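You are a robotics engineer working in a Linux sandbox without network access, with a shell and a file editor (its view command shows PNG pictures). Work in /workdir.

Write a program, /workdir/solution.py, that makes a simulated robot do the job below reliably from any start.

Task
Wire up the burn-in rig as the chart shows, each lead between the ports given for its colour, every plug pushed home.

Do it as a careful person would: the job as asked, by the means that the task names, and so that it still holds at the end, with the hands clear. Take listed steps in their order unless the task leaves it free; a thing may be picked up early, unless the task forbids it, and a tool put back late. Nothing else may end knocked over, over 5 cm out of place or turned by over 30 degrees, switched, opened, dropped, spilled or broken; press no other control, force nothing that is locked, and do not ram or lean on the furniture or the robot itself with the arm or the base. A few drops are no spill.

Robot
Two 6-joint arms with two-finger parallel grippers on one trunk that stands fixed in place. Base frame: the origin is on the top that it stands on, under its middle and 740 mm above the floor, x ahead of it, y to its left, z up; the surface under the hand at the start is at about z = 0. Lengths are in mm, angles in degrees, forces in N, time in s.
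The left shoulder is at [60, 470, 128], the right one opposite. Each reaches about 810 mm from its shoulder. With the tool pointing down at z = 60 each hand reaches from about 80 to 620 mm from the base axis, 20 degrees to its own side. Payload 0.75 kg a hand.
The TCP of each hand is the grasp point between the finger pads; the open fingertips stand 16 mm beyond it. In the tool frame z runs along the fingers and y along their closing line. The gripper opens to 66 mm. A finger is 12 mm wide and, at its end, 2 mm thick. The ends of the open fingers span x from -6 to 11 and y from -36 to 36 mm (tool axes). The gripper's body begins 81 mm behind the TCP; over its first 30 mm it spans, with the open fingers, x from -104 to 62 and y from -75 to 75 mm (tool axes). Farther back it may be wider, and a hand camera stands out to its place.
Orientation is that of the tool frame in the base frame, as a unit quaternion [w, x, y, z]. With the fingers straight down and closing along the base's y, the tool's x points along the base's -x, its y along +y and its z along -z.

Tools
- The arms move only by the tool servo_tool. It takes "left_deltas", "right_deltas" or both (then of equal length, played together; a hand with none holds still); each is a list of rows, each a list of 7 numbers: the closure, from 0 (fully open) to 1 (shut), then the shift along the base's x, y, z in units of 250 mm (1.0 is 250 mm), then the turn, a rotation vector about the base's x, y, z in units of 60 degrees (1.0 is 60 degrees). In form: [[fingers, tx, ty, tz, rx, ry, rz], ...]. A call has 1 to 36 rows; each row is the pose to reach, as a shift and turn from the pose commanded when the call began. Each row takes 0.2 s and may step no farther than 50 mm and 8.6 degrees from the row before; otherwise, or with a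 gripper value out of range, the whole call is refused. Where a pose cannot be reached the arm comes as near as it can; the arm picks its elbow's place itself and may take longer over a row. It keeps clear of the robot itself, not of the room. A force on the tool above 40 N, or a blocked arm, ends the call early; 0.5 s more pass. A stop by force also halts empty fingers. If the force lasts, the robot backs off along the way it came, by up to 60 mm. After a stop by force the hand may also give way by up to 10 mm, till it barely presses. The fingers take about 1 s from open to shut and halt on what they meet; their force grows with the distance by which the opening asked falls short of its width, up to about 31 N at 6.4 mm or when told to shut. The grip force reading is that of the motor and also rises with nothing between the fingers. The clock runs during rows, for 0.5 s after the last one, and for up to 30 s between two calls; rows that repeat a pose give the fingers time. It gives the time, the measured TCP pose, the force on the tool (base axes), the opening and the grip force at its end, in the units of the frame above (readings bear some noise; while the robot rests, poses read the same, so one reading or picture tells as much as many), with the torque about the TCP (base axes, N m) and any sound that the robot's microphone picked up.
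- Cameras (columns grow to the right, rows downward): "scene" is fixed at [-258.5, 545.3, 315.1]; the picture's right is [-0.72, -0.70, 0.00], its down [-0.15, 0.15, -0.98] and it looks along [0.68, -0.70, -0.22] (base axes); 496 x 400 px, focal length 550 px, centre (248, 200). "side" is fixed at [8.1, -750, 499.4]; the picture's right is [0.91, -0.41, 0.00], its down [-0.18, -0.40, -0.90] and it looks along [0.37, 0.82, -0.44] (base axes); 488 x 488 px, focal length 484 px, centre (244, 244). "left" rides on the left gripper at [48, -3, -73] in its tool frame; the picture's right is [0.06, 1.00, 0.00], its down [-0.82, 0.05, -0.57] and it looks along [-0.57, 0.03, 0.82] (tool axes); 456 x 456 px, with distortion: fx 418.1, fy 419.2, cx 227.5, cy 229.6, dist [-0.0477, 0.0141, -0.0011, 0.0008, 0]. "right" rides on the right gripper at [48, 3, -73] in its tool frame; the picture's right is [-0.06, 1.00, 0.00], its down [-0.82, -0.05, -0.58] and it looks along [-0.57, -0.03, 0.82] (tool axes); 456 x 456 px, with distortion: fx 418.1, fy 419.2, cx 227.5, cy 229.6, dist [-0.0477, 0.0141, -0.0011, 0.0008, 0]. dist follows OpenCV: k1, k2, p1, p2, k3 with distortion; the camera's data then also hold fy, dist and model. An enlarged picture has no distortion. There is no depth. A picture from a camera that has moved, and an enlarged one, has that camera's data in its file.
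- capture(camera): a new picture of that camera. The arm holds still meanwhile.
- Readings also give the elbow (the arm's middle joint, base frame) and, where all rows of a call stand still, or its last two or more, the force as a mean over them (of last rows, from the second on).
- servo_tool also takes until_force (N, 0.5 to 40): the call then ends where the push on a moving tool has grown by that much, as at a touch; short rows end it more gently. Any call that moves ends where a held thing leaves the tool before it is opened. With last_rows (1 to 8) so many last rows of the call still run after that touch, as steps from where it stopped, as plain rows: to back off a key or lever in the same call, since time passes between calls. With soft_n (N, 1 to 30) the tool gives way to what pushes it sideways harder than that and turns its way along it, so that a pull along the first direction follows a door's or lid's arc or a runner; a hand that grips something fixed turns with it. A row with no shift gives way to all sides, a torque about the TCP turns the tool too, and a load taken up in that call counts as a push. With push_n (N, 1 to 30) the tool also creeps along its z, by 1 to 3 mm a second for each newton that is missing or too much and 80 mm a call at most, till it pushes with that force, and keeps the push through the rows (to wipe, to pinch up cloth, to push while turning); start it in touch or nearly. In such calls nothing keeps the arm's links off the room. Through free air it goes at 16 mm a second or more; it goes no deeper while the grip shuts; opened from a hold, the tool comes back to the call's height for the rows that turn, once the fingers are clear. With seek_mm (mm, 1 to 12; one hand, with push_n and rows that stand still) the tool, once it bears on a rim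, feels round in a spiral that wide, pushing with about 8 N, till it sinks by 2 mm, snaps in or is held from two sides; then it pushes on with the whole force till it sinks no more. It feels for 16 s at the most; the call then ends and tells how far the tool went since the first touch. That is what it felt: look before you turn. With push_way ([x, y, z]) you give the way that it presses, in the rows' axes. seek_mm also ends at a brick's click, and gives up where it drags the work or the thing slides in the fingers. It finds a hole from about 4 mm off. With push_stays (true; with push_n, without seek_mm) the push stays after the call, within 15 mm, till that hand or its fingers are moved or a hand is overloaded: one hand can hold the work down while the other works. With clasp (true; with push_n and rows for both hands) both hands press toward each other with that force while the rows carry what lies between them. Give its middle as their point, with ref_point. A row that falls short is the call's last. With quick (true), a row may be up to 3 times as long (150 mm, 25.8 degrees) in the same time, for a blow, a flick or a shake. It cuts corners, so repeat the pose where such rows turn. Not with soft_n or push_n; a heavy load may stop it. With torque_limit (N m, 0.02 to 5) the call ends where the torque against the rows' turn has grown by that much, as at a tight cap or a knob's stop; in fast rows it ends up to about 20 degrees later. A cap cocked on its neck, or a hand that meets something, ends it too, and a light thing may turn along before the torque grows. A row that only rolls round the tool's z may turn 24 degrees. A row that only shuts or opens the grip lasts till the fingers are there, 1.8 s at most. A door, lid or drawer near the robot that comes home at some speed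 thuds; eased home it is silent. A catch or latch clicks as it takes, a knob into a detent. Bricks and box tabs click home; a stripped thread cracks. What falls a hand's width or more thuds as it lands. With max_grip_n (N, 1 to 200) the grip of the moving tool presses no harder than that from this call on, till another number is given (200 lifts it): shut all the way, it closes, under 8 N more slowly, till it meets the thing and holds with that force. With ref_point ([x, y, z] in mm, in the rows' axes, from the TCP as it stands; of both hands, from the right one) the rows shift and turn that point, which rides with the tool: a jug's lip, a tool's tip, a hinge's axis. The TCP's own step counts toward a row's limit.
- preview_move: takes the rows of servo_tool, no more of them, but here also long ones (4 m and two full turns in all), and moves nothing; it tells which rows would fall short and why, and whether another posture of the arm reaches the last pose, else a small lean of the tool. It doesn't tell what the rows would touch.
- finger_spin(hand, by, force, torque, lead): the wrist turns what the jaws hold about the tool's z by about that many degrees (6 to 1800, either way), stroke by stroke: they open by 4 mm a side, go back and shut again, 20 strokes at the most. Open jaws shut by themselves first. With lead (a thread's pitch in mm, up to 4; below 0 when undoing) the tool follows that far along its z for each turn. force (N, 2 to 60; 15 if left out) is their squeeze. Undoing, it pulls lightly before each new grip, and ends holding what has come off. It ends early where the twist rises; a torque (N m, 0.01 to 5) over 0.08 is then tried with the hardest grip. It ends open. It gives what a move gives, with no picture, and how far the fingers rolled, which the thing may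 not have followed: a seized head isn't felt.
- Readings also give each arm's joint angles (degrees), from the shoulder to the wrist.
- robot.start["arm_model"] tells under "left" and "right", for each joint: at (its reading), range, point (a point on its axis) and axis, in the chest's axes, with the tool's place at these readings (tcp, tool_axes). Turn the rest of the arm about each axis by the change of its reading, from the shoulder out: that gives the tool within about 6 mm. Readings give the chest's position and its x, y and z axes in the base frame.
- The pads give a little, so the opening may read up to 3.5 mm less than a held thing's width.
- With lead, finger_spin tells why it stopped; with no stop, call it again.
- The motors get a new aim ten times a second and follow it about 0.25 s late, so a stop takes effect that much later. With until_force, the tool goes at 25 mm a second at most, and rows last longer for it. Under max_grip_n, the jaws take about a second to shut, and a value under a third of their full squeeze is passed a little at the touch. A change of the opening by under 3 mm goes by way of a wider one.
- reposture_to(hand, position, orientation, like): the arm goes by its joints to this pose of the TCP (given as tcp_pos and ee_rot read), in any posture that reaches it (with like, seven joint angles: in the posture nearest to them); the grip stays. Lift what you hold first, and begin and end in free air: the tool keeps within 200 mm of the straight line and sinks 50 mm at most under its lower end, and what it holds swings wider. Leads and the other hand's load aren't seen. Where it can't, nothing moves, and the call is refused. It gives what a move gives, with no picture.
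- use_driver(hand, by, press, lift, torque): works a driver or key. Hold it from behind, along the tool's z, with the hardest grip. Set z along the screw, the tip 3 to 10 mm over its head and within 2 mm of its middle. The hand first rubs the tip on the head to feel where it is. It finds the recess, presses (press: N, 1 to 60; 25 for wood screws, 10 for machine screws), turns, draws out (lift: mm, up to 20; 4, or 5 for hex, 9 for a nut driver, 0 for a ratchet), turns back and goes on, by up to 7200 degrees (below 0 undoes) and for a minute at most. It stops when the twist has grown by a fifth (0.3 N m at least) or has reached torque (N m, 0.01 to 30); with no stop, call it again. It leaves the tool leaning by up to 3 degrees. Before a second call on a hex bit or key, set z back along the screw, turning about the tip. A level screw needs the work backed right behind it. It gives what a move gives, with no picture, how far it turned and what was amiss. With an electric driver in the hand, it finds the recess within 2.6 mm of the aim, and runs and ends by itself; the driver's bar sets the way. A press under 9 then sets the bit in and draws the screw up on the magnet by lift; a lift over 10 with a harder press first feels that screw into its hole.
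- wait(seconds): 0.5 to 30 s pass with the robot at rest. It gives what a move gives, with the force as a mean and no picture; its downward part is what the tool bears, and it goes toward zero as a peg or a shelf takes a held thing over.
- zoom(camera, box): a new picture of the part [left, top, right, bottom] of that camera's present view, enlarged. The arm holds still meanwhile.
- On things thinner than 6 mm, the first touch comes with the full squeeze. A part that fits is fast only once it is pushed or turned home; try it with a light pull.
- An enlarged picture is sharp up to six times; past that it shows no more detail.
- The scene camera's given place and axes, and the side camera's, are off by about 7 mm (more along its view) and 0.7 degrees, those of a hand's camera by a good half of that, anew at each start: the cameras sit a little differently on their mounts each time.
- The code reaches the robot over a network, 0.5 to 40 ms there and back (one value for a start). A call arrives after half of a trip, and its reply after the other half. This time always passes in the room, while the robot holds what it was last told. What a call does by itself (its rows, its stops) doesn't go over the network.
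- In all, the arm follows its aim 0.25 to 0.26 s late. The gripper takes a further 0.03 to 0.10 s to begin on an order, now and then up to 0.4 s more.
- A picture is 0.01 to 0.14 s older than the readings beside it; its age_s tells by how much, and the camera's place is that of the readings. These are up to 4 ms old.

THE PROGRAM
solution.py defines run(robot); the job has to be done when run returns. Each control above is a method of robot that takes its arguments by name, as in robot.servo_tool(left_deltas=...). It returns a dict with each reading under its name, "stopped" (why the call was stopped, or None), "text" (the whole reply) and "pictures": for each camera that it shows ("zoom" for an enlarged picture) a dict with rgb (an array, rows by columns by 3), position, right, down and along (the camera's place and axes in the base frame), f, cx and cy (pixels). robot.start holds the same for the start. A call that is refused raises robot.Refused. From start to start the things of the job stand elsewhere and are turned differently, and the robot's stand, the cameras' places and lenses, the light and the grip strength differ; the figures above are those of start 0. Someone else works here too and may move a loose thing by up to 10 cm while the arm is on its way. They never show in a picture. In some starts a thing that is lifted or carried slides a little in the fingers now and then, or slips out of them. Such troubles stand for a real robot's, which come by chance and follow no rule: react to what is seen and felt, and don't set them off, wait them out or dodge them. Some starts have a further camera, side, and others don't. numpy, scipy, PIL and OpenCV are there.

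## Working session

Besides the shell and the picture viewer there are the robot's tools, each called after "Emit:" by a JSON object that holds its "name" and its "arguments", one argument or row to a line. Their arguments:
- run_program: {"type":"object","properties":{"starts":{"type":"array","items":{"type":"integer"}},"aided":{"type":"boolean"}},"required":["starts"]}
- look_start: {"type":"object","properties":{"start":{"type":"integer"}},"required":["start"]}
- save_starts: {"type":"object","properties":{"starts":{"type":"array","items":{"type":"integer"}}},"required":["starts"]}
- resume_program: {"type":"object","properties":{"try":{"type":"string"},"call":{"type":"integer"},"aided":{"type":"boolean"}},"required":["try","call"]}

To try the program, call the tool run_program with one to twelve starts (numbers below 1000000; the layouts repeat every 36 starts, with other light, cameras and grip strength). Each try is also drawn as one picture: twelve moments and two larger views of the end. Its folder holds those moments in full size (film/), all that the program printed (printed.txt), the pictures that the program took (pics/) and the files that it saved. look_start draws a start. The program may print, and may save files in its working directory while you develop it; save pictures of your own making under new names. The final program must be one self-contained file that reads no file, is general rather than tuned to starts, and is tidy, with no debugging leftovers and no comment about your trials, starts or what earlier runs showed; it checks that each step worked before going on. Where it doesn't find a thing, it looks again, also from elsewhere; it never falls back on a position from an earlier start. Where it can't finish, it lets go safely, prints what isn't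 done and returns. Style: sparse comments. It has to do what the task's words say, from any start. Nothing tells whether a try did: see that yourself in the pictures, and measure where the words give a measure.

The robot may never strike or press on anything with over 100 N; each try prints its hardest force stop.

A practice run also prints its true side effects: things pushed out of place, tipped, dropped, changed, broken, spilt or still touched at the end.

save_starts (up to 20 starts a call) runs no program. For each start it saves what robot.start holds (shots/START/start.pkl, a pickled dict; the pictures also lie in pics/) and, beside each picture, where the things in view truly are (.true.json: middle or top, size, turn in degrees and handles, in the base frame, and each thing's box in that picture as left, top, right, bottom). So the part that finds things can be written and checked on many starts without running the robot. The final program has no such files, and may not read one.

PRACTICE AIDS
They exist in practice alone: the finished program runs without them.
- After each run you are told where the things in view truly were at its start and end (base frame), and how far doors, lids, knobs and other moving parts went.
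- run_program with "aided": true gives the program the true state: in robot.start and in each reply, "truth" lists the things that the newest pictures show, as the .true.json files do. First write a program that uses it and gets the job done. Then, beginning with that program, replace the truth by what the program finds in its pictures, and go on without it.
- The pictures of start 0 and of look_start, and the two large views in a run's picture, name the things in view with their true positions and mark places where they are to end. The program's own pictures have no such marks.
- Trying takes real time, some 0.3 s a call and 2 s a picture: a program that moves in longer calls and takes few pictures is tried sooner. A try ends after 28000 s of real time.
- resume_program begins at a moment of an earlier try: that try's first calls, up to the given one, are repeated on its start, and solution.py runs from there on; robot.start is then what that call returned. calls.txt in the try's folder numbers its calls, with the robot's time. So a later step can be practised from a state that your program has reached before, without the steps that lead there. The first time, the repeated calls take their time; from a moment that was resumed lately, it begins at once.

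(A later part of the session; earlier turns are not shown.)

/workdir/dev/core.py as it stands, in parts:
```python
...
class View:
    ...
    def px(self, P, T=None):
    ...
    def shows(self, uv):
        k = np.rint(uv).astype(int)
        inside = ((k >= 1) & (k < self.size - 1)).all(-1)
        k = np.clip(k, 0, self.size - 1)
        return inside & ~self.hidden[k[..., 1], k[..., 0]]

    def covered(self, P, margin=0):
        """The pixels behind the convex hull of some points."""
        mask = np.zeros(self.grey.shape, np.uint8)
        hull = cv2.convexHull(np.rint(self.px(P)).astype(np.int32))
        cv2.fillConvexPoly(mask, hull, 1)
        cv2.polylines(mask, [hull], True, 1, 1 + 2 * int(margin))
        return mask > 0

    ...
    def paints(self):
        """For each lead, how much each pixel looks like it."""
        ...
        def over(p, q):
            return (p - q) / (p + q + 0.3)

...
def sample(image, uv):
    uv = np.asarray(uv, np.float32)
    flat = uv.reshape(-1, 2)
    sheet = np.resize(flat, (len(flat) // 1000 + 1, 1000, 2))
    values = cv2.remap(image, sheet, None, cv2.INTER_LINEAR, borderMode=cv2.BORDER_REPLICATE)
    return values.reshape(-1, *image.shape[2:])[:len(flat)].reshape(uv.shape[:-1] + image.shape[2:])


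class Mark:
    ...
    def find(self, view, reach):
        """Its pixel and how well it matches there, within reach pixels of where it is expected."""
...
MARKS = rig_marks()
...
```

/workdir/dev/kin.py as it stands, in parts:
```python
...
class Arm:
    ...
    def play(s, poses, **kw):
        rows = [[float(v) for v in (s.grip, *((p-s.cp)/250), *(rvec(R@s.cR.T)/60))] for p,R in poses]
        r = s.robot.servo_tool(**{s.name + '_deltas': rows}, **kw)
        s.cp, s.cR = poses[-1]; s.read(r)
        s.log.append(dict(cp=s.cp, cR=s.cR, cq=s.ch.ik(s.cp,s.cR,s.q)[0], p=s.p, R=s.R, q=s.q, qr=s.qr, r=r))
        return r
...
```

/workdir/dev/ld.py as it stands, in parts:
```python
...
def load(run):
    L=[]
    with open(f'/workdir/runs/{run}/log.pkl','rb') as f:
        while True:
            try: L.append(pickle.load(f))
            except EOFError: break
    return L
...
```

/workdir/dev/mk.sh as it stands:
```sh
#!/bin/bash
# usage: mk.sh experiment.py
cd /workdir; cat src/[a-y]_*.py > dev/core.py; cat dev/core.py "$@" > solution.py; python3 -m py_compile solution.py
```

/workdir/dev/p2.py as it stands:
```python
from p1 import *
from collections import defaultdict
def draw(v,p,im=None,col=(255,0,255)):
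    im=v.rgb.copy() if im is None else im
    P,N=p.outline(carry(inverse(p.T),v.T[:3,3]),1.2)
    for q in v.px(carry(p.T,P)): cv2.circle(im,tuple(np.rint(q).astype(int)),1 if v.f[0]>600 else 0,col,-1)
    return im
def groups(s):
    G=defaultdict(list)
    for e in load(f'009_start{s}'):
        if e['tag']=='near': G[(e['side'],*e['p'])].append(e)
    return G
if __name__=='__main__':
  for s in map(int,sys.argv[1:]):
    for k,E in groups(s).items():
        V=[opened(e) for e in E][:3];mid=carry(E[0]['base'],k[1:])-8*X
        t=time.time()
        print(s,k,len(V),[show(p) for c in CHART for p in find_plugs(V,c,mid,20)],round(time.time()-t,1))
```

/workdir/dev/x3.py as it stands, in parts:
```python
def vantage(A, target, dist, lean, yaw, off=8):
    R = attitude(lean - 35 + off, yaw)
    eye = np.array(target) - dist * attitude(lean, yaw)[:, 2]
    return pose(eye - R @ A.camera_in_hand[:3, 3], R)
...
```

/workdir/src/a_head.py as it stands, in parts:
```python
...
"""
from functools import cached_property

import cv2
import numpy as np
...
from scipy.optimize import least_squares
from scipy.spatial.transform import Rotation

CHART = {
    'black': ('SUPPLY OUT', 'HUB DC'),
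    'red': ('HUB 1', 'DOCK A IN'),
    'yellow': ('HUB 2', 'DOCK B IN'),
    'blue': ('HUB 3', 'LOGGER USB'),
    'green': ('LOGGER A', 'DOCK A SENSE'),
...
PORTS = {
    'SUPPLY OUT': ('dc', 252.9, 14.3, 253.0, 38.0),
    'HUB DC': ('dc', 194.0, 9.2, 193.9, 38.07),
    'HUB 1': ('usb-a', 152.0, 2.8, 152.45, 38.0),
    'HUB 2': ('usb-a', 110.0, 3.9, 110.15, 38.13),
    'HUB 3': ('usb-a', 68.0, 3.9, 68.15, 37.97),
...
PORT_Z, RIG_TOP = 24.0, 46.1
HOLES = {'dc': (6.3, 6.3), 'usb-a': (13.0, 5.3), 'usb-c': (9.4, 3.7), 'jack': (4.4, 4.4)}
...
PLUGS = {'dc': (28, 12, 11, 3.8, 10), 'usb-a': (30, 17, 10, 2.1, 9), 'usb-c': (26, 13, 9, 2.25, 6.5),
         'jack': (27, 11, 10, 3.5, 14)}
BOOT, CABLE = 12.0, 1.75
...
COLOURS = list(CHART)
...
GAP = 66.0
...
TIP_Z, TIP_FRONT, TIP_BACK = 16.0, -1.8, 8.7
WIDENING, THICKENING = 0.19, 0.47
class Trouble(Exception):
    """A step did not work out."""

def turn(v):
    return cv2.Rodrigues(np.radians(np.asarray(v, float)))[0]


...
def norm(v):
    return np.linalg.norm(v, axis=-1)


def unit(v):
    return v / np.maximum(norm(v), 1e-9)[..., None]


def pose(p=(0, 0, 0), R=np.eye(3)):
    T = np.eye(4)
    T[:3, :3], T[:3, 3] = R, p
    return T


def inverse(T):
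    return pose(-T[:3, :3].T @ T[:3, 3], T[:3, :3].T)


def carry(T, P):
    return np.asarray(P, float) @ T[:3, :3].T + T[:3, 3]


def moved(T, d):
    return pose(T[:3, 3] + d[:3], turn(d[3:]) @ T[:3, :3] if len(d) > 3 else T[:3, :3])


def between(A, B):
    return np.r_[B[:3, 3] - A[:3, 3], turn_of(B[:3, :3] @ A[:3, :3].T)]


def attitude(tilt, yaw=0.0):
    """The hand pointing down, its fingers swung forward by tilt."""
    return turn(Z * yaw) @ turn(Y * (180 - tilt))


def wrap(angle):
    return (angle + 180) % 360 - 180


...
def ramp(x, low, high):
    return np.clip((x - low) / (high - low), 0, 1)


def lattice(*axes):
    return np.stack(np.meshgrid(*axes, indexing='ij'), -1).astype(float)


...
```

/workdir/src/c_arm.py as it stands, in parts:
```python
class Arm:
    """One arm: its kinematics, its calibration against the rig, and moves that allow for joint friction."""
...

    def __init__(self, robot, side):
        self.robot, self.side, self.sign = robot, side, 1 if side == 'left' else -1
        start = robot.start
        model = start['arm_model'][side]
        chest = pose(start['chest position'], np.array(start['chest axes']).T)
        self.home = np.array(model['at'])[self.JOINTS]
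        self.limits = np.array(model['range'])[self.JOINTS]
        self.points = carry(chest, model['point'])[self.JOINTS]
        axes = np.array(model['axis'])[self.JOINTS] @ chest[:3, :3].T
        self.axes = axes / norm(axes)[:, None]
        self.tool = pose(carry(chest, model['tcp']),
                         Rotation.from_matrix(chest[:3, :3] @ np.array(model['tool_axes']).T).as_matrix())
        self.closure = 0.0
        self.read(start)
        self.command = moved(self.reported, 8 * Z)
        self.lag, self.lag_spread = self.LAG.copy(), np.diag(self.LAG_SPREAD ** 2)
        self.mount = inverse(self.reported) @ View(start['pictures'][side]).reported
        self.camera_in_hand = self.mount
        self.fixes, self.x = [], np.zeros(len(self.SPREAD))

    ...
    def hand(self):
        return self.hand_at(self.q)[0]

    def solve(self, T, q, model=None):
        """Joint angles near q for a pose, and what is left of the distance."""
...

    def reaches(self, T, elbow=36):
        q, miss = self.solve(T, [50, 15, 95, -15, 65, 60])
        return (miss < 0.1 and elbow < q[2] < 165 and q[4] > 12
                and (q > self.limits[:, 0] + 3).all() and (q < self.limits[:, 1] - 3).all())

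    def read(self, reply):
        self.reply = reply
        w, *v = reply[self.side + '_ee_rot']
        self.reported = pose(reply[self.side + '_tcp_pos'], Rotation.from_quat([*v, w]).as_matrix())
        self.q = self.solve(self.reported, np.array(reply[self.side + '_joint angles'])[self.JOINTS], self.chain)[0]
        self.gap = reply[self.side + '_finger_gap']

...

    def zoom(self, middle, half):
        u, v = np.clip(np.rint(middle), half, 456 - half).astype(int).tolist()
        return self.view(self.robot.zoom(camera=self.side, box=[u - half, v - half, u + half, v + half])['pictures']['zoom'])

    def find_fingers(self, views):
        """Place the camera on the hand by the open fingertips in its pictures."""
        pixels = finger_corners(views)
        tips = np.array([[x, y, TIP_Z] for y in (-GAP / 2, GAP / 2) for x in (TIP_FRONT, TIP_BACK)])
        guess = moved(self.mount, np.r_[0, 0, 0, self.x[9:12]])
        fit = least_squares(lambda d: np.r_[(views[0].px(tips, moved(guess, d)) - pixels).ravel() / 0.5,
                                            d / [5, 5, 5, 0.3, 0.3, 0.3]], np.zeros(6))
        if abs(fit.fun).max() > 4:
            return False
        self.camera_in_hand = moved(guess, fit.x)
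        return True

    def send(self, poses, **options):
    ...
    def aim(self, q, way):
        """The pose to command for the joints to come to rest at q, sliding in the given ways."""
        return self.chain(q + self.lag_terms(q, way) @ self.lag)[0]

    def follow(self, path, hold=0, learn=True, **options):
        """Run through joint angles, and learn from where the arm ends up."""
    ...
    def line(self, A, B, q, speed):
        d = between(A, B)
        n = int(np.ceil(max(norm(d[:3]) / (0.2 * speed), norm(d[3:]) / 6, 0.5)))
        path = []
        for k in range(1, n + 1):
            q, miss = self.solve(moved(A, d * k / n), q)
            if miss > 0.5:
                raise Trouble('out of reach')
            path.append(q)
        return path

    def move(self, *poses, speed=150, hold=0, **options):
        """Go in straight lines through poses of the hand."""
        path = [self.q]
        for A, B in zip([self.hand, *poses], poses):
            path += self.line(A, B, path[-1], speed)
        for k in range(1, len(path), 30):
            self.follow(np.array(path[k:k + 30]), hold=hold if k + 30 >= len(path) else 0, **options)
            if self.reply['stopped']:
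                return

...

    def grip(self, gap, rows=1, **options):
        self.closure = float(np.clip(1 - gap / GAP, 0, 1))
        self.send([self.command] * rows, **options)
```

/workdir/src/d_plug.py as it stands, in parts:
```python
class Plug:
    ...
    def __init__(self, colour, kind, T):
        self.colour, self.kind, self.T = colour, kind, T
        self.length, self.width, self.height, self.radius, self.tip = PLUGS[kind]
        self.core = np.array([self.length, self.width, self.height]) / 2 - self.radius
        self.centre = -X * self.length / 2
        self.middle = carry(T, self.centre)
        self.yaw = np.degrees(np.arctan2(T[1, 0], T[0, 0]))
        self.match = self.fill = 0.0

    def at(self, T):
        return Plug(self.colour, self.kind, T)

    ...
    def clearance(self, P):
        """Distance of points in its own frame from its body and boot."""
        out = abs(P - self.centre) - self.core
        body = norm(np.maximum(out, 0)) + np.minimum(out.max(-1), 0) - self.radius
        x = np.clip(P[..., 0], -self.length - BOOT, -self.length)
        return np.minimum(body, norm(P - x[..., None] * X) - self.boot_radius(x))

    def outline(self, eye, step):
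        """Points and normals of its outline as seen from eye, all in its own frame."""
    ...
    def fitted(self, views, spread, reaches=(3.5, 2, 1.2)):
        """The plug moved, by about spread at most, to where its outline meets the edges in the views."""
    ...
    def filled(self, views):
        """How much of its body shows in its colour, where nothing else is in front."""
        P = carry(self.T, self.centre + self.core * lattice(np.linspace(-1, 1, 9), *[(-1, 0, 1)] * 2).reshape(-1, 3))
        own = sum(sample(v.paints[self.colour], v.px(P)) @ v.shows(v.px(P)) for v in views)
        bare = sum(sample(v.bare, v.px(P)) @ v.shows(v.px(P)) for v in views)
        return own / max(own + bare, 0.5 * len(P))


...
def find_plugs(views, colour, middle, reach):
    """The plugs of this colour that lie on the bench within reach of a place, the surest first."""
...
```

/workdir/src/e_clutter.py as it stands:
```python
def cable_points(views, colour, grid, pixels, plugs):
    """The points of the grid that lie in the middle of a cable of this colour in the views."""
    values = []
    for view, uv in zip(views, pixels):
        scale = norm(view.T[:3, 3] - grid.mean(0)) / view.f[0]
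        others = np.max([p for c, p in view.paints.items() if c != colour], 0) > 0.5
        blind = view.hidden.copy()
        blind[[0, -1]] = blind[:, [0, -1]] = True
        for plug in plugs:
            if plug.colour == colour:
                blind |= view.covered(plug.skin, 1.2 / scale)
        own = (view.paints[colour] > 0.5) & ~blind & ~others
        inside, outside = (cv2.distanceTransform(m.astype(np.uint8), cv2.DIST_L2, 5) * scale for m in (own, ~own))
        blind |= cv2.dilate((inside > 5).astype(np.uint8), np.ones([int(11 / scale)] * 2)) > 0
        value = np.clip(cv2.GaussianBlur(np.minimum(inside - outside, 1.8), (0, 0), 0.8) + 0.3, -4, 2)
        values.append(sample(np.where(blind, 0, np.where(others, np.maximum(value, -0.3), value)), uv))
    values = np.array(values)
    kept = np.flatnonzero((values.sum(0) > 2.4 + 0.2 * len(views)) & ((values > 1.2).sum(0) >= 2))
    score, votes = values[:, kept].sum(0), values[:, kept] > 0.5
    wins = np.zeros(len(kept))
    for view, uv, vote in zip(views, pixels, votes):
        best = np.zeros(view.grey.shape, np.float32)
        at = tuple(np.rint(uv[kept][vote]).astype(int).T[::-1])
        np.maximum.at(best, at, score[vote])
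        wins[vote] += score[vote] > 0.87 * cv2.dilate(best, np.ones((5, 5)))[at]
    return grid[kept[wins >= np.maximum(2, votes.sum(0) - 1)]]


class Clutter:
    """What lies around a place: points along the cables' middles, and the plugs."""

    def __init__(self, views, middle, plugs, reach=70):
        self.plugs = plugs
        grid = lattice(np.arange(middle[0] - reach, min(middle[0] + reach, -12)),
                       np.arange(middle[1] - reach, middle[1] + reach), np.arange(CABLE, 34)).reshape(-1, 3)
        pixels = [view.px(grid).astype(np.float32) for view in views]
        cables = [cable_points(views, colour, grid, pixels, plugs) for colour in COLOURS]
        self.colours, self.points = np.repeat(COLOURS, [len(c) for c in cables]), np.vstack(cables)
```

```bash
cd /workdir && python3 - <<'E'
s=open('src/c_arm.py').read()
s='''def finger_points(gap, depths):
    """Points along the outer edges of both fingers, in the hand's frame."""
    return np.array([[x, side * (gap / 2 + THICKENING * d), TIP_Z - d] for side in (-1, 1) for d in depths
                     for x in (TIP_FRONT - WIDENING * d, TIP_BACK + WIDENING * d)])


BULK = np.vstack([lattice((-104, -50, 0, 62), (-75, -25, 25, 75), (-81, -111)).reshape(-1, 3),
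                  lattice([66], (-30, 0, 30), [-60])[0, :, 0], lattice([82], (-30, 0, 30), [-80])[0, :, 0]])


def skyline(P):
    """How high the rig, the units on its docks and the chart behind it stand under some points."""
    x, y = P[..., 0], P[..., 1]
    return np.maximum(np.select([x > 16, x > -3], [64, RIG_TOP + 1]) * (abs(y) < 295), (x - 95) * 4)


def headroom(T, gap, margin=8):
    """How far a hand at this pose is above the bench and the rig; its body and camera keep a margin."""
    fingers, bulk = carry(T, finger_points(gap, range(0, 90, 6))), carry(T, BULK)
    plugs = 30 * (bulk[:, 0] > -50)
    return min((fingers[:, 2] - skyline(fingers)).min(), (bulk[:, 2] - np.maximum(skyline(bulk), plugs)).min() - margin)


'''+s
a=s.index("    def reaches("); b=s.index("    def read(")
s=s[:a]+'''    def posture(self, T, elbow=36):
        """Joint angles for a pose, or None if it is not comfortably within reach."""
        wrist = carry(inverse(self.base) @ T @ inverse(self.tool), self.points[4])
        if norm(wrist - self.points[1]) > 615:
            return None
        facing = np.degrees(np.arctan2(-T[0, 1], T[1, 1]))
        q, miss = self.solve(T, [50, 15, 95, 0, 70, 50 + self.sign * facing])
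        q[5] = wrap(q[5])
        inside = (q > self.limits[:, 0] + 5).all() and (q < self.limits[:, 1] - 5).all()
        return q if miss < 0.1 and inside and elbow < q[2] < 160 and q[4] > 15 and abs(q[3]) < 100 else None

    def reaches(self, *poses):
        return all(self.posture(T) is not None for T in poses)

'''+s[b:]
a=s.index("    def move("); b=s.index("    def grip(")
s=s[:a]+'''    def play(self, path, hold=0, **options):
        for k in range(0, len(path), 30):
            self.follow(np.array(path[k:k + 30]), hold=hold if k + 30 >= len(path) else 0, **options)
            if self.reply['stopped']:
                raise Trouble(f'the {self.side} arm was stopped: {self.reply["stopped"]}')

    def move(self, *poses, speed=150, **options):
        """Go in straight lines through poses of the hand."""
        path = [self.q]
        for A, B in zip([self.hand, *poses], poses):
            path += self.line(A, B, path[-1], speed)
        self.play(path[1:], **options)

    def travel(self, T, speed=190, above=45):
        """Go to a pose by the joints, well above the bench and the rig on the way."""
        goal = self.posture(T, elbow=25)
        if goal is None:
            raise Trouble('out of reach')
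        shares = np.linspace(0, 1, 25)
        path = self.q + (goal - self.q) * shares[:, None]
        poses = [self.hand_at(q)[0] for q in path]
        room = np.array([headroom(P, max(self.gap, GAP * (1 - self.closure)), -20) for P in poses])
        wanted = np.minimum(above, np.minimum(room[0] + 150 * shares, room[-1] + 150 * (1 - shares)))
        lifts = (np.maximum(wanted - room, 0)[:, None] - 200 * abs(shares - shares[:, None])).max(0)
        path = [self.q, *(self.solve(moved(P, Z * up), q)[0] for P, q, up in zip(poses, path, lifts)), goal]
        poses = [self.hand_at(q)[0] for q in path]
        steps = np.array([between(A, B) for A, B in zip(poses, poses[1:])])
        times = np.r_[0, np.cumsum(np.max([norm(steps[:, :3]) / (0.2 * speed), norm(steps[:, 3:]) / 6,
                                           abs(np.diff(path, axis=0)).max(1) / 12], 0) + 1e-6)]
        ticks = np.cumsum([0.5, *[1] * int(times[-1]), 0.5, 0.2])
        self.play(np.transpose([np.interp(ticks / ticks[-1] * times[-1], times, q) for q in np.transpose(path)]), hold=1)

    def arrive(self, T, way, run=4.0):
        """Come to a pose with a short run-up along way, so that every joint slides in from a known side."""
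        q = self.solve(T, self.q)[0]
        d = q - self.solve(moved(T, -run * way), q)[0]
        d = np.sign(d) * np.maximum(abs(d), [0.2, 0.35, 0.35, 0.4, 0.4, 0.4])
        lead_in = self.line(self.hand, self.hand_at(q - 1.15 * d)[0], self.q, 50)
        self.play([*lead_in, *(q - d * np.array([1.15, 0.55, 0.2, 0])[:, None])])
        return between(self.hand, T)

    def press(self, T, force):
        """Aim at a pose and lean on whatever is in the way with a further force."""
        q = self.solve(T, self.q)[0]
        give = np.degrees(self.hand_at(q)[1][:3]).T @ force / 1000 / self.STIFFNESS
        way = np.tanh((q - self.solve(moved(T, -unit(force)), q)[0]) / 0.03)
        goal = between(self.command, self.aim(q + give, way))
        self.send([moved(self.command, goal * share) for share in (0.35, 0.7, 1, 1)])

'''+s[b:]
s=s.replace("\n    def __init__(self, robot, side):","    STIFFNESS = np.array([1.7, 4.5, 4.5, 2, 3, 2])\n\n    def __init__(self, robot, side):")
s=s.replace('''        path = []
        for k in range(1, n + 1):
            q, miss = self.solve(moved(A, d * k / n), q)''','''        path = []
        for k in range(1, n + 1):
            q, miss = self.solve(moved(A, d * k / n), q)''')
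a=s.index("    def zoom("); b=s.index("    def find_fingers(")
s=s[:a]+'''    def vantage(self, place, distance, lean, yaw):
        """The pose of the hand whose camera sees a place from this direction, just clear of the fingers."""
        R = attitude(lean - 27, yaw)
        return pose(place - distance * attitude(lean, yaw)[:, 2] - R @ self.camera_in_hand[:3, 3], R)

'''+s[b:]
open('src/c_arm.py','w').write(s)

s=open('src/d_plug.py').read()
s=s.replace('''        return own / max(own + bare, 0.5 * len(P))
''','''        spill = []
        for view in views:
            points, normals = self.outline(carry(inverse(self.T), view.T[:3, 3]), 3)
            uv = view.px(carry(self.T, points + 4.5 * normals))
            spill.extend(sample(view.paints[self.colour], uv)[view.shows(uv)])
        return min(own / max(own + bare, 0.5 * len(P)), 1.2 - 2 * sum(spill) / max(len(spill), 1))
''').replace('where nothing else is in front."""','where nothing else is in front, without spilling over."""')
open('src/d_plug.py','w').write(s)

s=open('src/e_clutter.py').read()
s=s.replace('''    return grid[kept[wins >= np.maximum(2, votes.sum(0) - 1)]]
''','''    points = grid[kept[wins >= np.maximum(2, votes.sum(0) - 1)]]
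    tree = KDTree(points)
    count, pieces = connected_components(tree.sparse_distance_matrix(tree, 3))
    spans = np.array([norm(np.ptp(points[pieces == k], axis=0)) for k in range(count)])
    return points[spans[pieces] > 9]
''')
s=s[:s.index("class Clutter")]+'''class Grasp:
    """Where the hand goes to take hold of something, how wide it opens, and how much speaks against it."""

    def __init__(self, place, yaw, tilt, low, gap, cost):
        R = attitude(tilt, yaw)
        pad = np.array([*place[:2], low + (TIP_BACK - TIP_FRONT) / 2 * abs(R[2, 0])])
        self.T = pose(pad - R @ [(TIP_FRONT + TIP_BACK) / 2, 0, TIP_Z], R)
        self.yaw, self.tilt, self.low, self.gap, self.cost = yaw, tilt, low, gap, cost
        self.hover = moved(self.T, -24 * R[:, 2] + 12 * Z)


class Clutter:
    """What lies around a place: points along the cables' middles, and the plugs."""

    def __init__(self, views, middle, plugs, reach=70):
        self.views, self.plugs = views, plugs
        grid = lattice(np.arange(middle[0] - reach, min(middle[0] + reach, -12)),
                       np.arange(middle[1] - reach, middle[1] + reach), np.arange(CABLE, 34)).reshape(-1, 3)
        pixels = [view.px(grid).astype(np.float32) for view in views]
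        cables = [cable_points(views, colour, grid, pixels, plugs) for colour in COLOURS]
        colours, points = np.repeat(COLOURS, [len(c) for c in cables]), np.vstack(cables)
        real = np.ones(len(points), bool)
        for plug in plugs:
            local = carry(inverse(plug.T), points)
            real &= plug.clearance(local) > np.where(colours == plug.colour, 1.4, 0.3)
            metal = norm(np.maximum(abs(local - X * plug.tip / 2) - np.r_[plug.tip, HOLES[plug.kind]] / 2, 0))
            real &= ~np.isin(colours, ['black', 'white']) | (metal > 0.5)
        self.colours, self.points = colours[real], points[real]

    def obstacles(self, plug):
        """All points but those of this plug and its boot, with their colours and radii."""
        local = carry(inverse(plug.T), self.points)
        behind = -local[:, 0] - plug.length
        own = (self.colours == plug.colour) & (behind > -1) & (behind < 18) & (abs(local[:, 1]) < 5)
        others = [p for p in self.plugs if p is not plug]
        return (np.vstack([self.points[~own], *(p.skin for p in others)]),
                np.concatenate([self.colours[~own], *([p.colour] * len(p.skin) for p in others)]),
                np.concatenate([np.full((~own).sum(), CABLE), *(np.zeros(len(p.skin)) for p in others)]))

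    def hindrance(self, grasp, points, radii):
        """For each point, how badly the fingers would meet it: from brushing it aside to catching it."""
        x, y, z = carry(inverse(grasp.T), points).T
        depth = np.maximum(TIP_Z - z, 0)
        beside = np.maximum(TIP_FRONT - x, x - TIP_BACK) - WIDENING * depth
        met = ramp(np.maximum(beside - 0.7, z - TIP_Z) - radii, 0.5, -1.2)
        out = abs(y) - grasp.gap / 2
        brushed = ramp(out - THICKENING * depth - radii, 1.5, -2) * np.where(radii > 0, 0.8, 1.5)
        return met * (brushed + 5 * ramp(out, 1.8, 0))

    def grasps(self, plug):
        """Ways to take the plug by its body, the best first."""
        points, colours, radii = self.obstacles(plug)
        near = norm(points - plug.middle) < 45
        points, colours, radii = points[near], colours[near], radii[near]
        width, height = (plug.height, plug.width) if plug.on_edge else (plug.width, plug.height)
        x, y, z = ((points - plug.T[:3, 3]) @ turn(Z * plug.yaw)).T
        on_top = 5 * ramp(abs(y) - width / 2 * (x < 1), 2, 0) * ramp(x, plug.tip + 1, plug.tip - 2) * (z > 1.5)
        found = []
        for tilt, flip, along, high, left, right in product((25, 15, 32, 3), (0, 180), (0, -5, 5), (0, 1.8, 3.3),
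                                                            (6, 4, 2.5), (6, 4, 2.5)):
            place = carry(plug.T, plug.centre + along * X)
            cost = (0.012 * abs(tilt - 25) + flip / 120 + 0.06 * abs(along) + (0.12 + 0.008 * tilt) * high
                    + 0.03 * ((6 - left) ** 2 + (6 - right) ** 2))
            grasp = Grasp(place + turn(Z * plug.yaw) @ Y * (left - right) / 2, plug.yaw + flip, tilt,
                          max(place[2] - height / 2 - 0.5, 0) + 0.8 + high, width + left + right, cost)
            harm = np.maximum(self.hindrance(grasp, points, radii), on_top * (x > along - plug.length / 2))
            grasp.harm = np.sort(np.r_[0, 0, 0, harm])[-3:].mean()
            grasp.cost += grasp.harm
            grasp.blocker = (colours[harm.argmax()], points[harm.argmax()]) if grasp.harm else None
            found.append(grasp)
        return sorted(found, key=lambda g: g.cost)

    def pinches(self, colour, near, reach):
        """Ways to take this lead by its cable close to a point, the best first."""
        cable = self.points[self.colours == colour]
        skins = np.vstack([p.skin for p in self.plugs])
        found = []
        for seed in cable[norm(cable - near) < reach][::5]:
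            piece = cable[norm(cable - seed) < 7]
            place = piece.mean(0)
            _, spread, axes = np.linalg.svd(piece - place, full_matrices=False)
            if len(piece) < 8 or spread[0] < 2.2 * spread[1] or abs(axes[0, 2]) > 0.6:
                continue
            others = (self.colours != colour) | (norm(np.cross(self.points - place, axes[0])) > 4.5)
            points = np.vstack([self.points[others], skins])
            radii = np.r_[np.full(others.sum(), CABLE), np.zeros(len(skins))]
            for flip, tilt, gap in product((0, 180), (3, 15, 28), (14, 9)):
                yaw = wrap(np.degrees(np.arctan2(axes[0, 1], axes[0, 0])) + flip)
                grasp = Grasp(place, yaw, tilt, max(place[2] - 3.2, -0.3), gap,
                              0.04 * norm(place - near) + 0.02 * tilt + 0.06 * (14 - gap) + abs(yaw) / 300)
                grasp.harm = np.sort(self.hindrance(grasp, points, radii))[-3:].mean()
                grasp.cost += grasp.harm
                grasp.place = place
                found.append(grasp)
        return sorted(found, key=lambda g: g.cost)


'''
open('src/e_clutter.py','w').write(s)
s=open('src/d_plug.py').read()
s=s.replace("        self.match = self.fill = 0.0\n","        self.on_edge = 'usb' in kind and abs(T[2, 1]) > 0.7\n        self.match = self.fill = 0.0\n")
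open('src/d_plug.py','w').write(s)
s=open('src/a_head.py').read()
s=s.replace("from functools import cached_property\n","from functools import cached_property\nfrom itertools import product\n")
s=s.replace("from scipy.spatial.transform","from scipy.sparse.csgraph import connected_components\nfrom scipy.spatial import KDTree\nfrom scipy.spatial.transform")
open('src/a_head.py','w').write(s)
E
cat > src/f_job.py <<'E'
def socket(port):
    return pose([0, PORTS[port][1], PORT_Z])


def distance_to_path(point, path):
    a, b = np.array(path[:-1]), np.array(path[1:])
    share = (((point - a) * (b - a)).sum(1) / np.maximum(norm(b - a) ** 2, 1e-6)).clip(0, 1)
    return norm(a + (b - a) * share[:, None] - point).min()


class Job:
    BLOCKED = 2.5
    CARRY_Z = 65

    def __init__(self, robot):
        self.robot = robot
        self.arms = [Arm(robot, 'left'), Arm(robot, 'right')]
        self.out = list(self.arms)
        self.loose, self.seated, self.views = [], {}, []
        self.setbacks = dict.fromkeys(PORTS, 0)

    def use(self, arm):
        """Take the other arm out of the way."""
        for other in self.out:
            if other is not arm:
                other.travel(other.base @ pose([260, 390 * other.sign, 220], attitude(0)))
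        self.out = [arm]

    def look(self, arm):
        view = arm.look()
        for plug in self.seated.values():
            view.hidden |= view.covered(plug.skin, 3)
        self.views = [*self.views[-11:], view]
        return view

    def view_from(self, arm, T):
        arm.closure = 0
        arm.travel(T)
        return self.look(arm)

    def sweep(self, arm, stations):
        """Pictures along the bench; a station is x from the rig, y from the robot, and where to look from."""
        self.use(arm)
        views = []
        for x, y, distance, lean, yaw in stations:
            place = np.array([x, carry(arm.base, [350, y * arm.sign, 0])[1], 5])
            poses = [arm.vantage(place, distance, lean + more, (yaw - more) * arm.sign) for more in (0, 8, 16)]
            views += [self.view_from(arm, T) for T in [T for T in poses if arm.reaches(T)][:1]]
        return views

    def begin(self):
        first = [arm.look(self.robot.start['pictures'][arm.side]) for arm in self.arms]
        views = []
        for arm, view in zip(self.arms, first):
            own = self.sweep(arm, [(-60, 130, 200, 52, -10), (-110, -20, 280, 40, -25), (-120, 90, 280, 33, 0),
                                   (-100, 200, 280, 30, 20), (-110, 310, 280, 25, -10)])
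            arm.find_fingers([view, *own])
            views += own
        self.note(views, [-200, 0], 560)

    def survey(self, x):
        views = []
        for arm in sorted(self.arms, key=lambda a: a not in self.out):
            views += self.sweep(arm, [(x, -10, 280, 38, -45), (x, 90, 280, 33, 0), (x, 200, 280, 28, -30), (x, 320, 280, 22, 0)])
        self.loose = []
        self.note(views, [-200, 0], 560)

    def open_ports(self, colour, kind):
        return sorted((p for p in CHART[colour] if p not in self.seated and PORTS[p][0] == kind), key=lambda p: PORTS[p][1])

    def note(self, views, middle, reach):
        """Bring the list of loose plugs up to date around a place."""
        old, self.loose = self.loose, []
        for colour in COLOURS:
            if all(port in self.seated for port in CHART[colour]):
                continue
            found = find_plugs(views, colour, middle, reach)
            found += [p for p in old if p.colour == colour and all(norm(p.middle - q.middle) > 13 for q in found)
                      and (sum(v.shows(v.px(p.middle)) for v in views) < 2 or p.filled(views) > 0.5)
                      and norm(p.middle[:2] - middle[:2]) > 25]
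            for kind in PLUGS:
                self.loose += [p for p in found if p.kind == kind][:len(self.open_ports(colour, kind))]

    def inspect(self, arm, plug):
        """Look at a plug from three sides. Gives it as it lies now, and what is around it."""
        place = plug.middle - 6 * plug.T[:3, 0]
        options = [(attitude(lean, yaw)[:, 2], yaw, arm.vantage(place, 175, lean, yaw))
                   for lean in (22, 36, 50) for yaw in range(-120, 121, 15)]
        options = [o for o in options if headroom(o[2], GAP) > 25 and arm.reaches(o[2])]
        if len(options) < 3:
            raise Trouble('no view of the plug')
        chosen = [max(options, key=lambda o: o[0] @ attitude(25, plug.yaw)[:, 2])]
        for _ in range(2):
            chosen.append(max(options, key=lambda o: min(0.7, *(norm(o[0] - c[0]) for c in chosen))
                              - abs(wrap(o[1] - plug.yaw)) / 500 - 0.5 * o[0][2]))
        chosen.sort(key=lambda o: o[1])
        if abs(wrap(chosen[0][1] - plug.yaw)) < abs(wrap(chosen[2][1] - plug.yaw)):
            chosen.reverse()
        views = [self.view_from(arm, T) for _, _, T in chosen]
        self.note(views, place, 120)
        alike = [p for p in self.loose if (p.colour, p.kind) == (plug.colour, plug.kind) and norm(p.middle - plug.middle) < 25]
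        if not alike:
            raise Moved
        plug = min(alike, key=lambda p: norm(p.middle - plug.middle))
        return plug, Clutter(views, place, [*self.loose, *self.seated.values()])

    def tasks(self):
        """Each loose plug with the port that it is for."""
        for colour, kind in product(COLOURS, PLUGS):
            plugs = sorted((p for p in self.loose if (p.colour, p.kind) == (colour, kind)), key=lambda p: p.middle[1])
            yield from zip(plugs, self.open_ports(colour, kind))

    def serves(self, arm, plug, grasp, port):
        """Whether the arm can plug in what it has taken like this."""
        hold = inverse(plug.T) @ grasp.T
        T = socket(port) @ hold
        return (not plug.on_edge and abs(wrap(grasp.yaw - plug.yaw)) < 90 and headroom(T, grasp.gap, 3) > 0
                and arm.reaches(moved(T, 6 * X), moved(T, [-45, 0, self.CARRY_Z - PORT_Z])))

    def takes(self, arm, grasp):
        return headroom(grasp.T, grasp.gap, 3) > -1 and arm.reaches(grasp.T, grasp.hover)

    def arm_for(self, plug, port):
        """The arm that is to take the plug, and whether it can also plug it in."""
        grasps = [Grasp(plug.middle, plug.yaw + flip, tilt, 1, 25, 0) for flip in (0, 180) for tilt in (25, 32, 15, 3)]
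        arms = sorted(self.arms, key=lambda a: -a.sign * carry(inverse(a.base), plug.middle + socket(port)[:3, 3])[1])
        for grasp, arm in product(grasps[:4], arms):
            if self.takes(arm, grasp) and self.serves(arm, plug, grasp, port):
                return arm, True
        arms.sort(key=lambda a: -a.sign * carry(inverse(a.base), plug.middle)[1])
        return next((arm for grasp, arm in product(grasps, arms) if self.takes(arm, grasp)), arms[0]), False

    def other_end(self, plug):
        return next((p for p in [*self.seated.values(), *self.loose] if p.colour == plug.colour and p is not plug), plug)

    def drawback(self, plug, port, direct):
        """How much speaks against dealing with this plug next: above all, that its cable would bury others."""
        cost, mate = 0.8 * self.setbacks[port], self.other_end(plug)
        if not direct:
            return cost + 0.45
        y = PORTS[port][1]
        if mate in self.loose:
            bend = mate.middle[:2] - 110 * mate.T[:2, 0]
            path = [(0, y), (-80, y), (bend + [-190, y]) / 2, bend]
            cost += 0.15 + ramp(norm(mate.middle[:2] - [-20, y]), 230, 380)
        else:
            depth = 230 - 0.35 * abs(y - mate.middle[1])
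            path = [(0, y), (-0.7 * depth, y), (-depth, (y + mate.middle[1]) / 2), (-0.7 * depth, mate.middle[1])]
        for other in self.loose:
            if other is not plug:
                cost += ramp(distance_to_path(other.middle[:2], path), 32, 10) * (0.5 + ramp(other.middle[0], -150, -60))
        return cost

    def step(self):
        plans = [(plug, port, *self.arm_for(plug, port)) for plug, port in self.tasks()]
        plug, port, arm, _ = min(plans, key=lambda p: self.drawback(p[0], p[1], p[3]) + 0.1 * (p[2] not in self.out))
        try:
            self.use(arm)
            self.deal_with(arm, plug, port)
        except Moved:
            self.setbacks[port] += 0.2
        except Trouble as trouble:
            print(f'{plug.colour} plug for {port}: {trouble}')
            self.setbacks[port] += 1
            self.let_go(arm)

    def deal_with(self, arm, plug, port):
        plug, clutter = self.inspect(arm, plug)
        verdicts, options = {}, []
        for grasp in clutter.grasps(plug):
            key = grasp.yaw, grasp.tilt
            if key not in verdicts and headroom(grasp.T, grasp.gap, 3) > -1:
                verdicts[key] = self.takes(arm, grasp)
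                if verdicts[key]:
                    direct = self.serves(arm, plug, grasp, port)
                    options.append((grasp.cost + 1.5 * (not direct), direct, grasp))
        _, direct, grasp = min(options, key=lambda o: o[0], default=(0, False, None))
        if grasp is None or grasp.harm > self.BLOCKED:
            self.setbacks[port] += 0.5
            return self.free(arm, plug, port, clutter, grasp)
        held = self.pick(arm, plug, grasp, clutter.views)
        if direct:
            self.plug_in(arm, held, port)
        else:
            self.lay_down(arm, held, self.free_place(arm, held, port))

    def descend(self, arm, grasp):
        way = grasp.T[:3, 2]
        near = moved(grasp.T, -14 * way)
        arm.move(near, speed=45)
        for _ in range(3):
            if abs(between(arm.hand, near)[:3] @ grasp.T[:3, 1]) < 0.9:
                break
            arm.arrive(near, way)
        arm.move(grasp.T, speed=18)
        if abs(between(arm.hand, grasp.T)[2]) > 1.2:
            arm.arrive(grasp.T, way, 3)

    def pick(self, arm, plug, grasp, views):
        """Take the plug. Gives it with its pose in the hand's frame."""
        arm.closure = 1 - (grasp.gap + 14) / GAP
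        arm.travel(grasp.hover)
        view = arm.look()
        check = plug.fitted([view], [3, 3, 0.3, 1, 1, 6])
        if check.match < 0.4 or norm(check.middle - plug.middle) > 2 or check.fill < 0.4:
            raise Moved
        arm.closure = 1 - grasp.gap / GAP
        self.descend(arm, grasp)
        arm.grip(0)
        if plug in self.loose:
            self.loose.remove(plug)
        width = plug.height if plug.on_edge else plug.width
        if not -2.8 < arm.gap - width < 0.3:
            self.loose.append(plug)
            raise Trouble(f'the fingers closed to {arm.gap} mm on a plug {width} mm wide')
        held = plug.at(inverse(arm.hand) @ plug.T)
        # the pads square the plug up between them
        ahead = unit(held.T[:3, 0] * [1, 0, 1])
        k = 2 if plug.on_edge else 1
        R = np.zeros((3, 3))
        R[:, 0], R[:, k] = ahead, Y * np.sign(held.T[1, k])
        R[:, 3 - k] = np.cross(R[:, (4 - k) % 3], R[:, (5 - k) % 3])
        held = plug.at(pose(held.middle * [1, 0, 1] - R @ plug.centre, R))
        arm.move(moved(arm.hand, -6 * plug.T[:3, 0] + 8 * Z), grasp.hover, speed=70)
        return held

    def in_hand(self, arm, held):
        """Where the plug now sits in the fingers, and the picture that shows it."""
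        if arm.gap < 6:
            raise Trouble('the plug slipped out of the fingers')
        view = arm.look()
        view.paints
        fingers = view.hidden
        view = copy(view)
        del view.paints
        view.hidden = np.zeros_like(fingers)
        for side in (-1, 1):
            pad = lattice((-25, TIP_BACK + 1), side * (arm.gap / 2 + np.array([0.6, 2])), (0, TIP_Z))
            view.hidden |= view.covered(carry(view.hand, pad.reshape(-1, 3)))
        plug = held.at(view.hand @ held.T).fitted([view], [2, 0.5, 2, 1, 8, 1], (3, 1.5, 0.8))
        now = held.at(inverse(view.hand) @ plug.T)
        now.match = plug.match
        return now, view

    def plug_in(self, arm, held, port):
        def hand_at(x, z=0):
            return moved(mouth, [x, 0, z]) @ inverse(held.T)

        def depth():
            return (arm.hand @ held.T)[0, 3]

        mouth = socket(port)
        arm.travel(hand_at(-45, self.CARRY_Z - PORT_Z), speed=120, above=self.CARRY_Z - 5)
        arm.move(hand_at(-held.tip - 24), hand_at(-held.tip - 14), speed=60, hold=1)
        now, view = self.in_hand(arm, held)
        if now.match < 0.5 or norm(between(held.T, now.T)[:3]) > 4:
            self.lay_down(arm, held, self.free_place(arm, held, port))
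            raise Trouble('the plug slid in the fingers')
        held = now
        mark = next(m for m in MARKS if m.name == port)
        uv, score = mark.find(view, 10)
        if score > 0.7:
            steps = view.px(mark.place + mark.axes) - view.px(mark.place)
            mouth = moved(mouth, np.linalg.solve(steps.T, uv - view.px(mark.place)) @ mark.axes)
        for offset in ((0, 0), (0, 0.9), (0, -0.9)):
            target = moved(hand_at(-held.tip - 2), [0, *offset])
            for _ in range(5):
                arm.arrive(target, X)
                if abs(carry(arm.hand @ held.T, held.tip * X) - carry(target @ held.T, held.tip * X))[1:].max() < 0.6:
                    break
            arm.move(moved(target, 6 * X), speed=10, learn=False)
            for force in (3, 7, 11, 11):
                before = depth()
                arm.press(moved(hand_at(min(before + 4, 3)), [0, *offset]), force * X)
                if depth() - before < 0.5 and (depth() > -1.5 or depth() < 1 - held.tip):
                    break
            if depth() > -1.8:
                break
            arm.move(moved(target, -4 * X), speed=30)
        else:
            arm.move(hand_at(-45, 20), speed=60)
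            self.lay_down(arm, held, self.free_place(arm, held, port))
            raise Trouble('it would not go in')
        self.seated[port] = held.at(socket(port))
        self.let_go(arm)

    def let_go(self, arm):
        """Ease off, open the fingers a little and draw them back."""
        if arm.closure == 1:
            arm.send([moved(arm.command, between(arm.command, arm.aim(arm.q, np.zeros(6))) * s) for s in (0.5, 1)])
            arm.grip(arm.gap + 9)
        T = arm.hand
        if T[2, 3] < 70:
            arm.move(moved(T, -16 * T[:3, 2]), moved(T, -24 * T[:3, 2] + 12 * Z), speed=70)

    def free_place(self, arm, held, port):
        """A clear place to lay the plug, from where an arm can take it to its port."""
        here, mate = (arm.hand @ held.T)[:3, 3], self.other_end(held)
        grid = lattice(np.arange(-330, -20, 2), np.arange(-330, 400, 2), [3])[:, :, 0]
        busy = np.full(grid.shape[:2], 0.06)
        for view in self.views:
            uv = view.px(grid)
            shown = view.shows(uv) & (unit(view.T[:3, 3] - grid)[..., 2] > 0.5)
            busy = np.where(shown, 0.3 * busy + 0.7 * (1 - sample(view.bare, uv)), busy)
        busy = cv2.GaussianBlur(busy, (0, 0), 5, sigmaY=7)
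        cost = 10 * busy + norm(grid - here) / 600 + abs(grid[..., 0] + 140) / 400
        for plug in self.loose:
            cost += 3 * ramp(norm((grid - plug.middle) * [0.7, 1, 0]), 42, 25)
        for plug in self.seated.values():
            cost += 2 * ramp(abs(grid[..., 1] - plug.middle[1]), 25, 12) * ramp(grid[..., 0], -130, -90)
        if mate is not held:
            cost += ramp(norm(grid - mate.middle), 240, 320) * (0.5 if mate in self.loose else 20)
        cost[(grid[..., 0] > -70) | (carry(inverse(arm.base), grid)[..., 0] < 235)] = np.inf
        places, cost = grid[::4, ::4].reshape(-1, 3), cost[::4, ::4].ravel()
        roll = turn(X * (90 * np.sign(held.T[1, 2]) * -1 if abs(held.T[1, 2]) > 0.7 else 0))
        takers = [a for a in self.arms if any(self.serves(a, held.at(np.eye(4)), Grasp(held.centre, 0, tilt, -4, 25, 0), port)
                                              for tilt in (25, 32))]
        for yaws in ((0,), (-25, 25), (-70, 70)):
            for place in places[np.argsort(cost)[:(cost < 15).sum()]]:
                for yaw in yaws:
                    R = turn(Z * yaw)
                    plug = held.at(pose([*place[:2], held.height / 2] - R @ held.centre, R))
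                    T = plug.T @ pose(R=roll) @ inverse(held.T)
                    if arm.reaches(moved(T, Z * (self.CARRY_Z - 5)), T) and any(
                            self.takes(a, Grasp(plug.middle - 12 * a.sign * Y, yaw, 25, 1, 25, 0)) for a in takers):
                        return plug.T @ pose(R=roll)
        raise Trouble('no place to lay the plug')

    def lay_down(self, arm, held, place):
        T = place @ inverse(held.T)
        arm.travel(moved(T, Z * (self.CARRY_Z - 5)), speed=120, above=self.CARRY_Z - 5)
        arm.move(moved(T, 14 * Z), speed=90)
        arm.move(moved(T, 1.5 * Z), speed=30)
        self.loose.append(held.at(place))
        self.let_go(arm)

    def free(self, arm, plug, port, clutter, grasp):
        """Lift the cable that lies over the plug aside, or draw the plug out by its own."""
        tugs = []
        ahead, left = turn(Z * plug.yaw).T[:2]
        if grasp is not None:
            colour, point = grasp.blocker
            for pinch in clutter.pinches(colour, point, 35)[:150]:
                across = pinch.T[:3, 1]
                side = np.sign((point - plug.middle - 6 * ahead) @ across)
                tugs.append((pinch.cost + 2 * ramp(point[0], -90, -60), pinch, 38 * side * across, 18))
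        tail = plug.T[:3, 3] - (plug.length + BOOT + 8) * ahead
        for pinch in clutter.pinches(plug.colour, tail, 45)[:150]:
            side = np.sign((plug.middle - grasp.blocker[1]) @ left) if grasp else 0
            tugs.append((pinch.cost + 0.5, pinch, -40 * ahead + 35 * side * left - 30 * X, 4))
        tugs.sort(key=lambda t: t[0] + 1.5 * ((t[3] > 10) == getattr(self, 'last_tug', {}).get(port)))
        for _, pinch, shift, lift in tugs:
            end = moved(pinch.T, shift)
            if self.takes(arm, pinch) and arm.reaches(moved(end, 40 * Z)) and headroom(end, 15) > -1:
                break
        else:
            raise Trouble('no way to get at it')
        self.last_tug = {port: lift > 10}
        arm.closure = 1 - pinch.gap / GAP
        arm.travel(pinch.hover)
        self.descend(arm, pinch)
        arm.grip(0)
        if arm.gap > 0.6:
            arm.move(moved(pinch.T, lift * Z), moved(end, lift * Z), moved(end, (3 - pinch.low) * Z), speed=50)
            if lift < 10:
                self.loose[self.loose.index(plug)] = plug.at(moved(plug.T, 0.7 * shift))
        self.let_go(arm)

    def check(self):
        """Look at every plug that was put in; one that is not home counts as still to do."""

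    def run(self):
        self.begin()
        searches = 0
        for _ in range(60):
            if len(self.seated) == len(PORTS):
                break
            if not self.loose:
                self.survey((-110, -230, -60)[searches % 3])
                searches += 1
            else:
                self.step()
        self.use(None)


def run(robot):
    Job(robot).run()
E
python3 - <<'E'
s=open('/workdir/src/a_head.py').read()
s=s.replace("from functools","from copy import copy\nfrom functools")
s=s.replace('def turn(v):','class Moved(Trouble):\n    """A plug is no longer where it was seen."""\n\n\ndef turn(v):')
open('/workdir/src/a_head.py','w').write(s)
E
cat > dev/x_log.py <<'E'


import pickle, time, traceback
np.set_printoptions(linewidth=200, suppress=True, precision=1)
_N = [0]; _T0 = time.time(); _CLK = [0]
def keep(tag, view=None, **kw):
    if view is not None:
        kw.update({k: view.__dict__[k] for k in ('size', 'f', 'c', 'dist', 'T', 'hand', 'q', 'reported')}, rgb=view.rgb.astype(np.uint8))
    with open('log.pkl', 'ab') as f: pickle.dump(dict(tag=tag, **kw), f)
def say(*a):
    with open('say.txt', 'a') as f: _print(f'[{_CLK[0]:.0f}s v{_N[0] - 1}]', *a, file=f)
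_print = print
def print(*a): _print(*a); say('!!', *a)
def show(p): return f"{p.colour} {p.kind} {p.middle} yaw {p.yaw:.0f} roll {np.degrees(np.arctan2(p.T[2,1],p.T[2,2])):.0f} pitch {np.degrees(np.arcsin(p.T[2,0])):.0f} m {p.match:.2f} f {p.fill:.2f}"
def gshow(g): return g and f"tilt {g.tilt} yaw {g.yaw:.0f} low {g.low:.1f} gap {g.gap} cost {g.cost:.1f} harm {g.harm:.1f} {getattr(g, 'blocker', None) and (str(g.blocker[0]), g.blocker[1])}"
def hook(cls, name, before=None, after=None):
    f = getattr(cls, name, None)
    if f is None: return
    def g(self, *a, **k):
        if before: before(self, *a, **k)
        try: r = f(self, *a, **k)
        except Moved:
            if name in ('inspect', 'pick'): say('!! moved in', name)
            raise
        if after: after(self, r, *a, **k)
        return r
    setattr(cls, name, g)
def _look(self, v, *a, **k):
    v.n = _N[0]; keep('view', v, n=_N[0], gap=self.gap, side=self.side); _N[0] += 1
hook(Arm, 'look', after=_look)
def _sent(self, r, *a, **k):
    _CLK[0] = self.reply['clock']
    extra = [t for t in self.reply['text'].split('\n') if t and not t.startswith(('left', 'right', 'chest', 'clock'))]
    if extra or self.reply['stopped']: say('  text', self.reply['stopped'], extra)
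    if norm(self.force) > 30: say('  force', self.force)
hook(Arm, 'send', after=_sent)
hook(Arm, 'find_fingers', after=lambda s, r, *a: say('fingers', r))
hook(Arm, 'grip', after=lambda s, r, gap, **k: gap or say('  grip', s.gap, s.reply[s.side + '_grip_force'], 'low', carry(s.hand, [TIP_BACK, 0, TIP_Z])[2].round(1)))
_H = [None, None]
hook(Arm, 'press', after=lambda s, r, T, F: say('  press', norm(F), between(socket(_H[1]), s.hand @ _H[0].T), s.force))
hook(Job, 'begin', after=lambda s, r: say('begin', s.arms[0].x[:3], *['\n     ' + show(p) for p in s.loose]))
hook(Job, 'survey', after=lambda s, r, *a: say('survey', *['\n     ' + show(p) for p in s.loose]))
hook(Job, 'deal_with', before=lambda s, arm, plug, port: say('DEAL', arm.side, show(plug), port, f'real {time.time() - _T0:.0f}'))
def _insp(s, r, *a):
    say('  seen', show(r[0]), [v.n for v in r[1].views])
    keep('clutter', n=_N[0] - 1, views=[v.n for v in r[1].views], points=r[1].points, colours=r[1].colours, plugs=[(p.colour, p.kind, p.T) for p in r[1].plugs], target=r[1].plugs.index(r[0]))
hook(Job, 'inspect', after=_insp)
hook(Job, 'descend', before=lambda s, arm, g, *a: say('  descend', gshow(g)), after=lambda s, r, arm, g, *a: say('  down', between(g.T, arm.hand), arm.force))
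def _inh(s, r, arm, held):
    _H[0] = r[0]; say('  in hand', between(np.eye(4), inverse(held.T) @ r[0].T), round(r[0].match, 2))
    keep('inhand', n=_N[0] - 1, colour=held.colour, kind=held.kind, before=held.T, after=r[0].T)
hook(Job, 'in_hand', after=_inh)
def _pin(s, arm, held, port): _H[:] = held, port
hook(Job, 'plug_in', before=_pin, after=lambda s, r, arm, held, port: say('  SEATED', port, len(s.seated)))
hook(Job, 'lay_down', before=lambda s, arm, held, place, *a: say('  LAY', between(np.eye(4), place)))
hook(Job, 'free', before=lambda s, arm, plug, port, c, g: say('  FREE', gshow(g)))
_run = run
def run(robot):
    try: _run(robot)
    except BaseException:
        say(traceback.format_exc()); raise
    say('END real', round(time.time() - _T0))
E
dev/mk.sh dev/x_log.py; cat > /tmp/a.py <<'E'
import sys,time; sys.path.insert(0,'/workdir/dev')
from p2 import *
class Rb: start=pickle.load(open('/workdir/shots/0/start.pkl','rb'))
for side in ('left','right'):
    A=Arm(Rb,side)
    print(norm(A.points[2]-A.points[1])+norm(A.points[4]-A.points[2]))
    for yaw in (-150,-90,0,90,150):
        t=time.time();print(side,yaw,A.posture(pose([330,100*A.sign,30],attitude(15,yaw))),round(time.time()-t,3))
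E
python3 /tmp/a.py
```

```text
605.9244573431215
left -150 [  47.57   29.48   87.63   15.89   67.   -109.27] 0.003
left -90 [ 49.71  21.48 101.26  13.3   46.53 -48.63] 0.003
left 0 [ 59.46  23.41  98.04 -16.38  51.97  68.78] 0.003
left 90 [ 57.38  35.66  76.66  -8.11  80.45 149.55] 0.003
left 150 [  51.52   36.62   74.92    5.48   82.45 -159.94] 0.003
605.846942586041
right -150 [  51.49   36.57   75.01    5.48   82.41 -159.91] 0.003
right -90 [ 57.35  35.62  76.74  -8.11  80.43 149.58] 0.003
right 0 [ 59.45  23.38  98.1  -16.39  51.96  68.84] 0.003
right 90 [ 49.69  21.43 101.35  13.3   46.49 -48.6 ] 0.003
right 150 [  47.54   29.43   87.73   15.89   66.96 -109.25] 0.003
```

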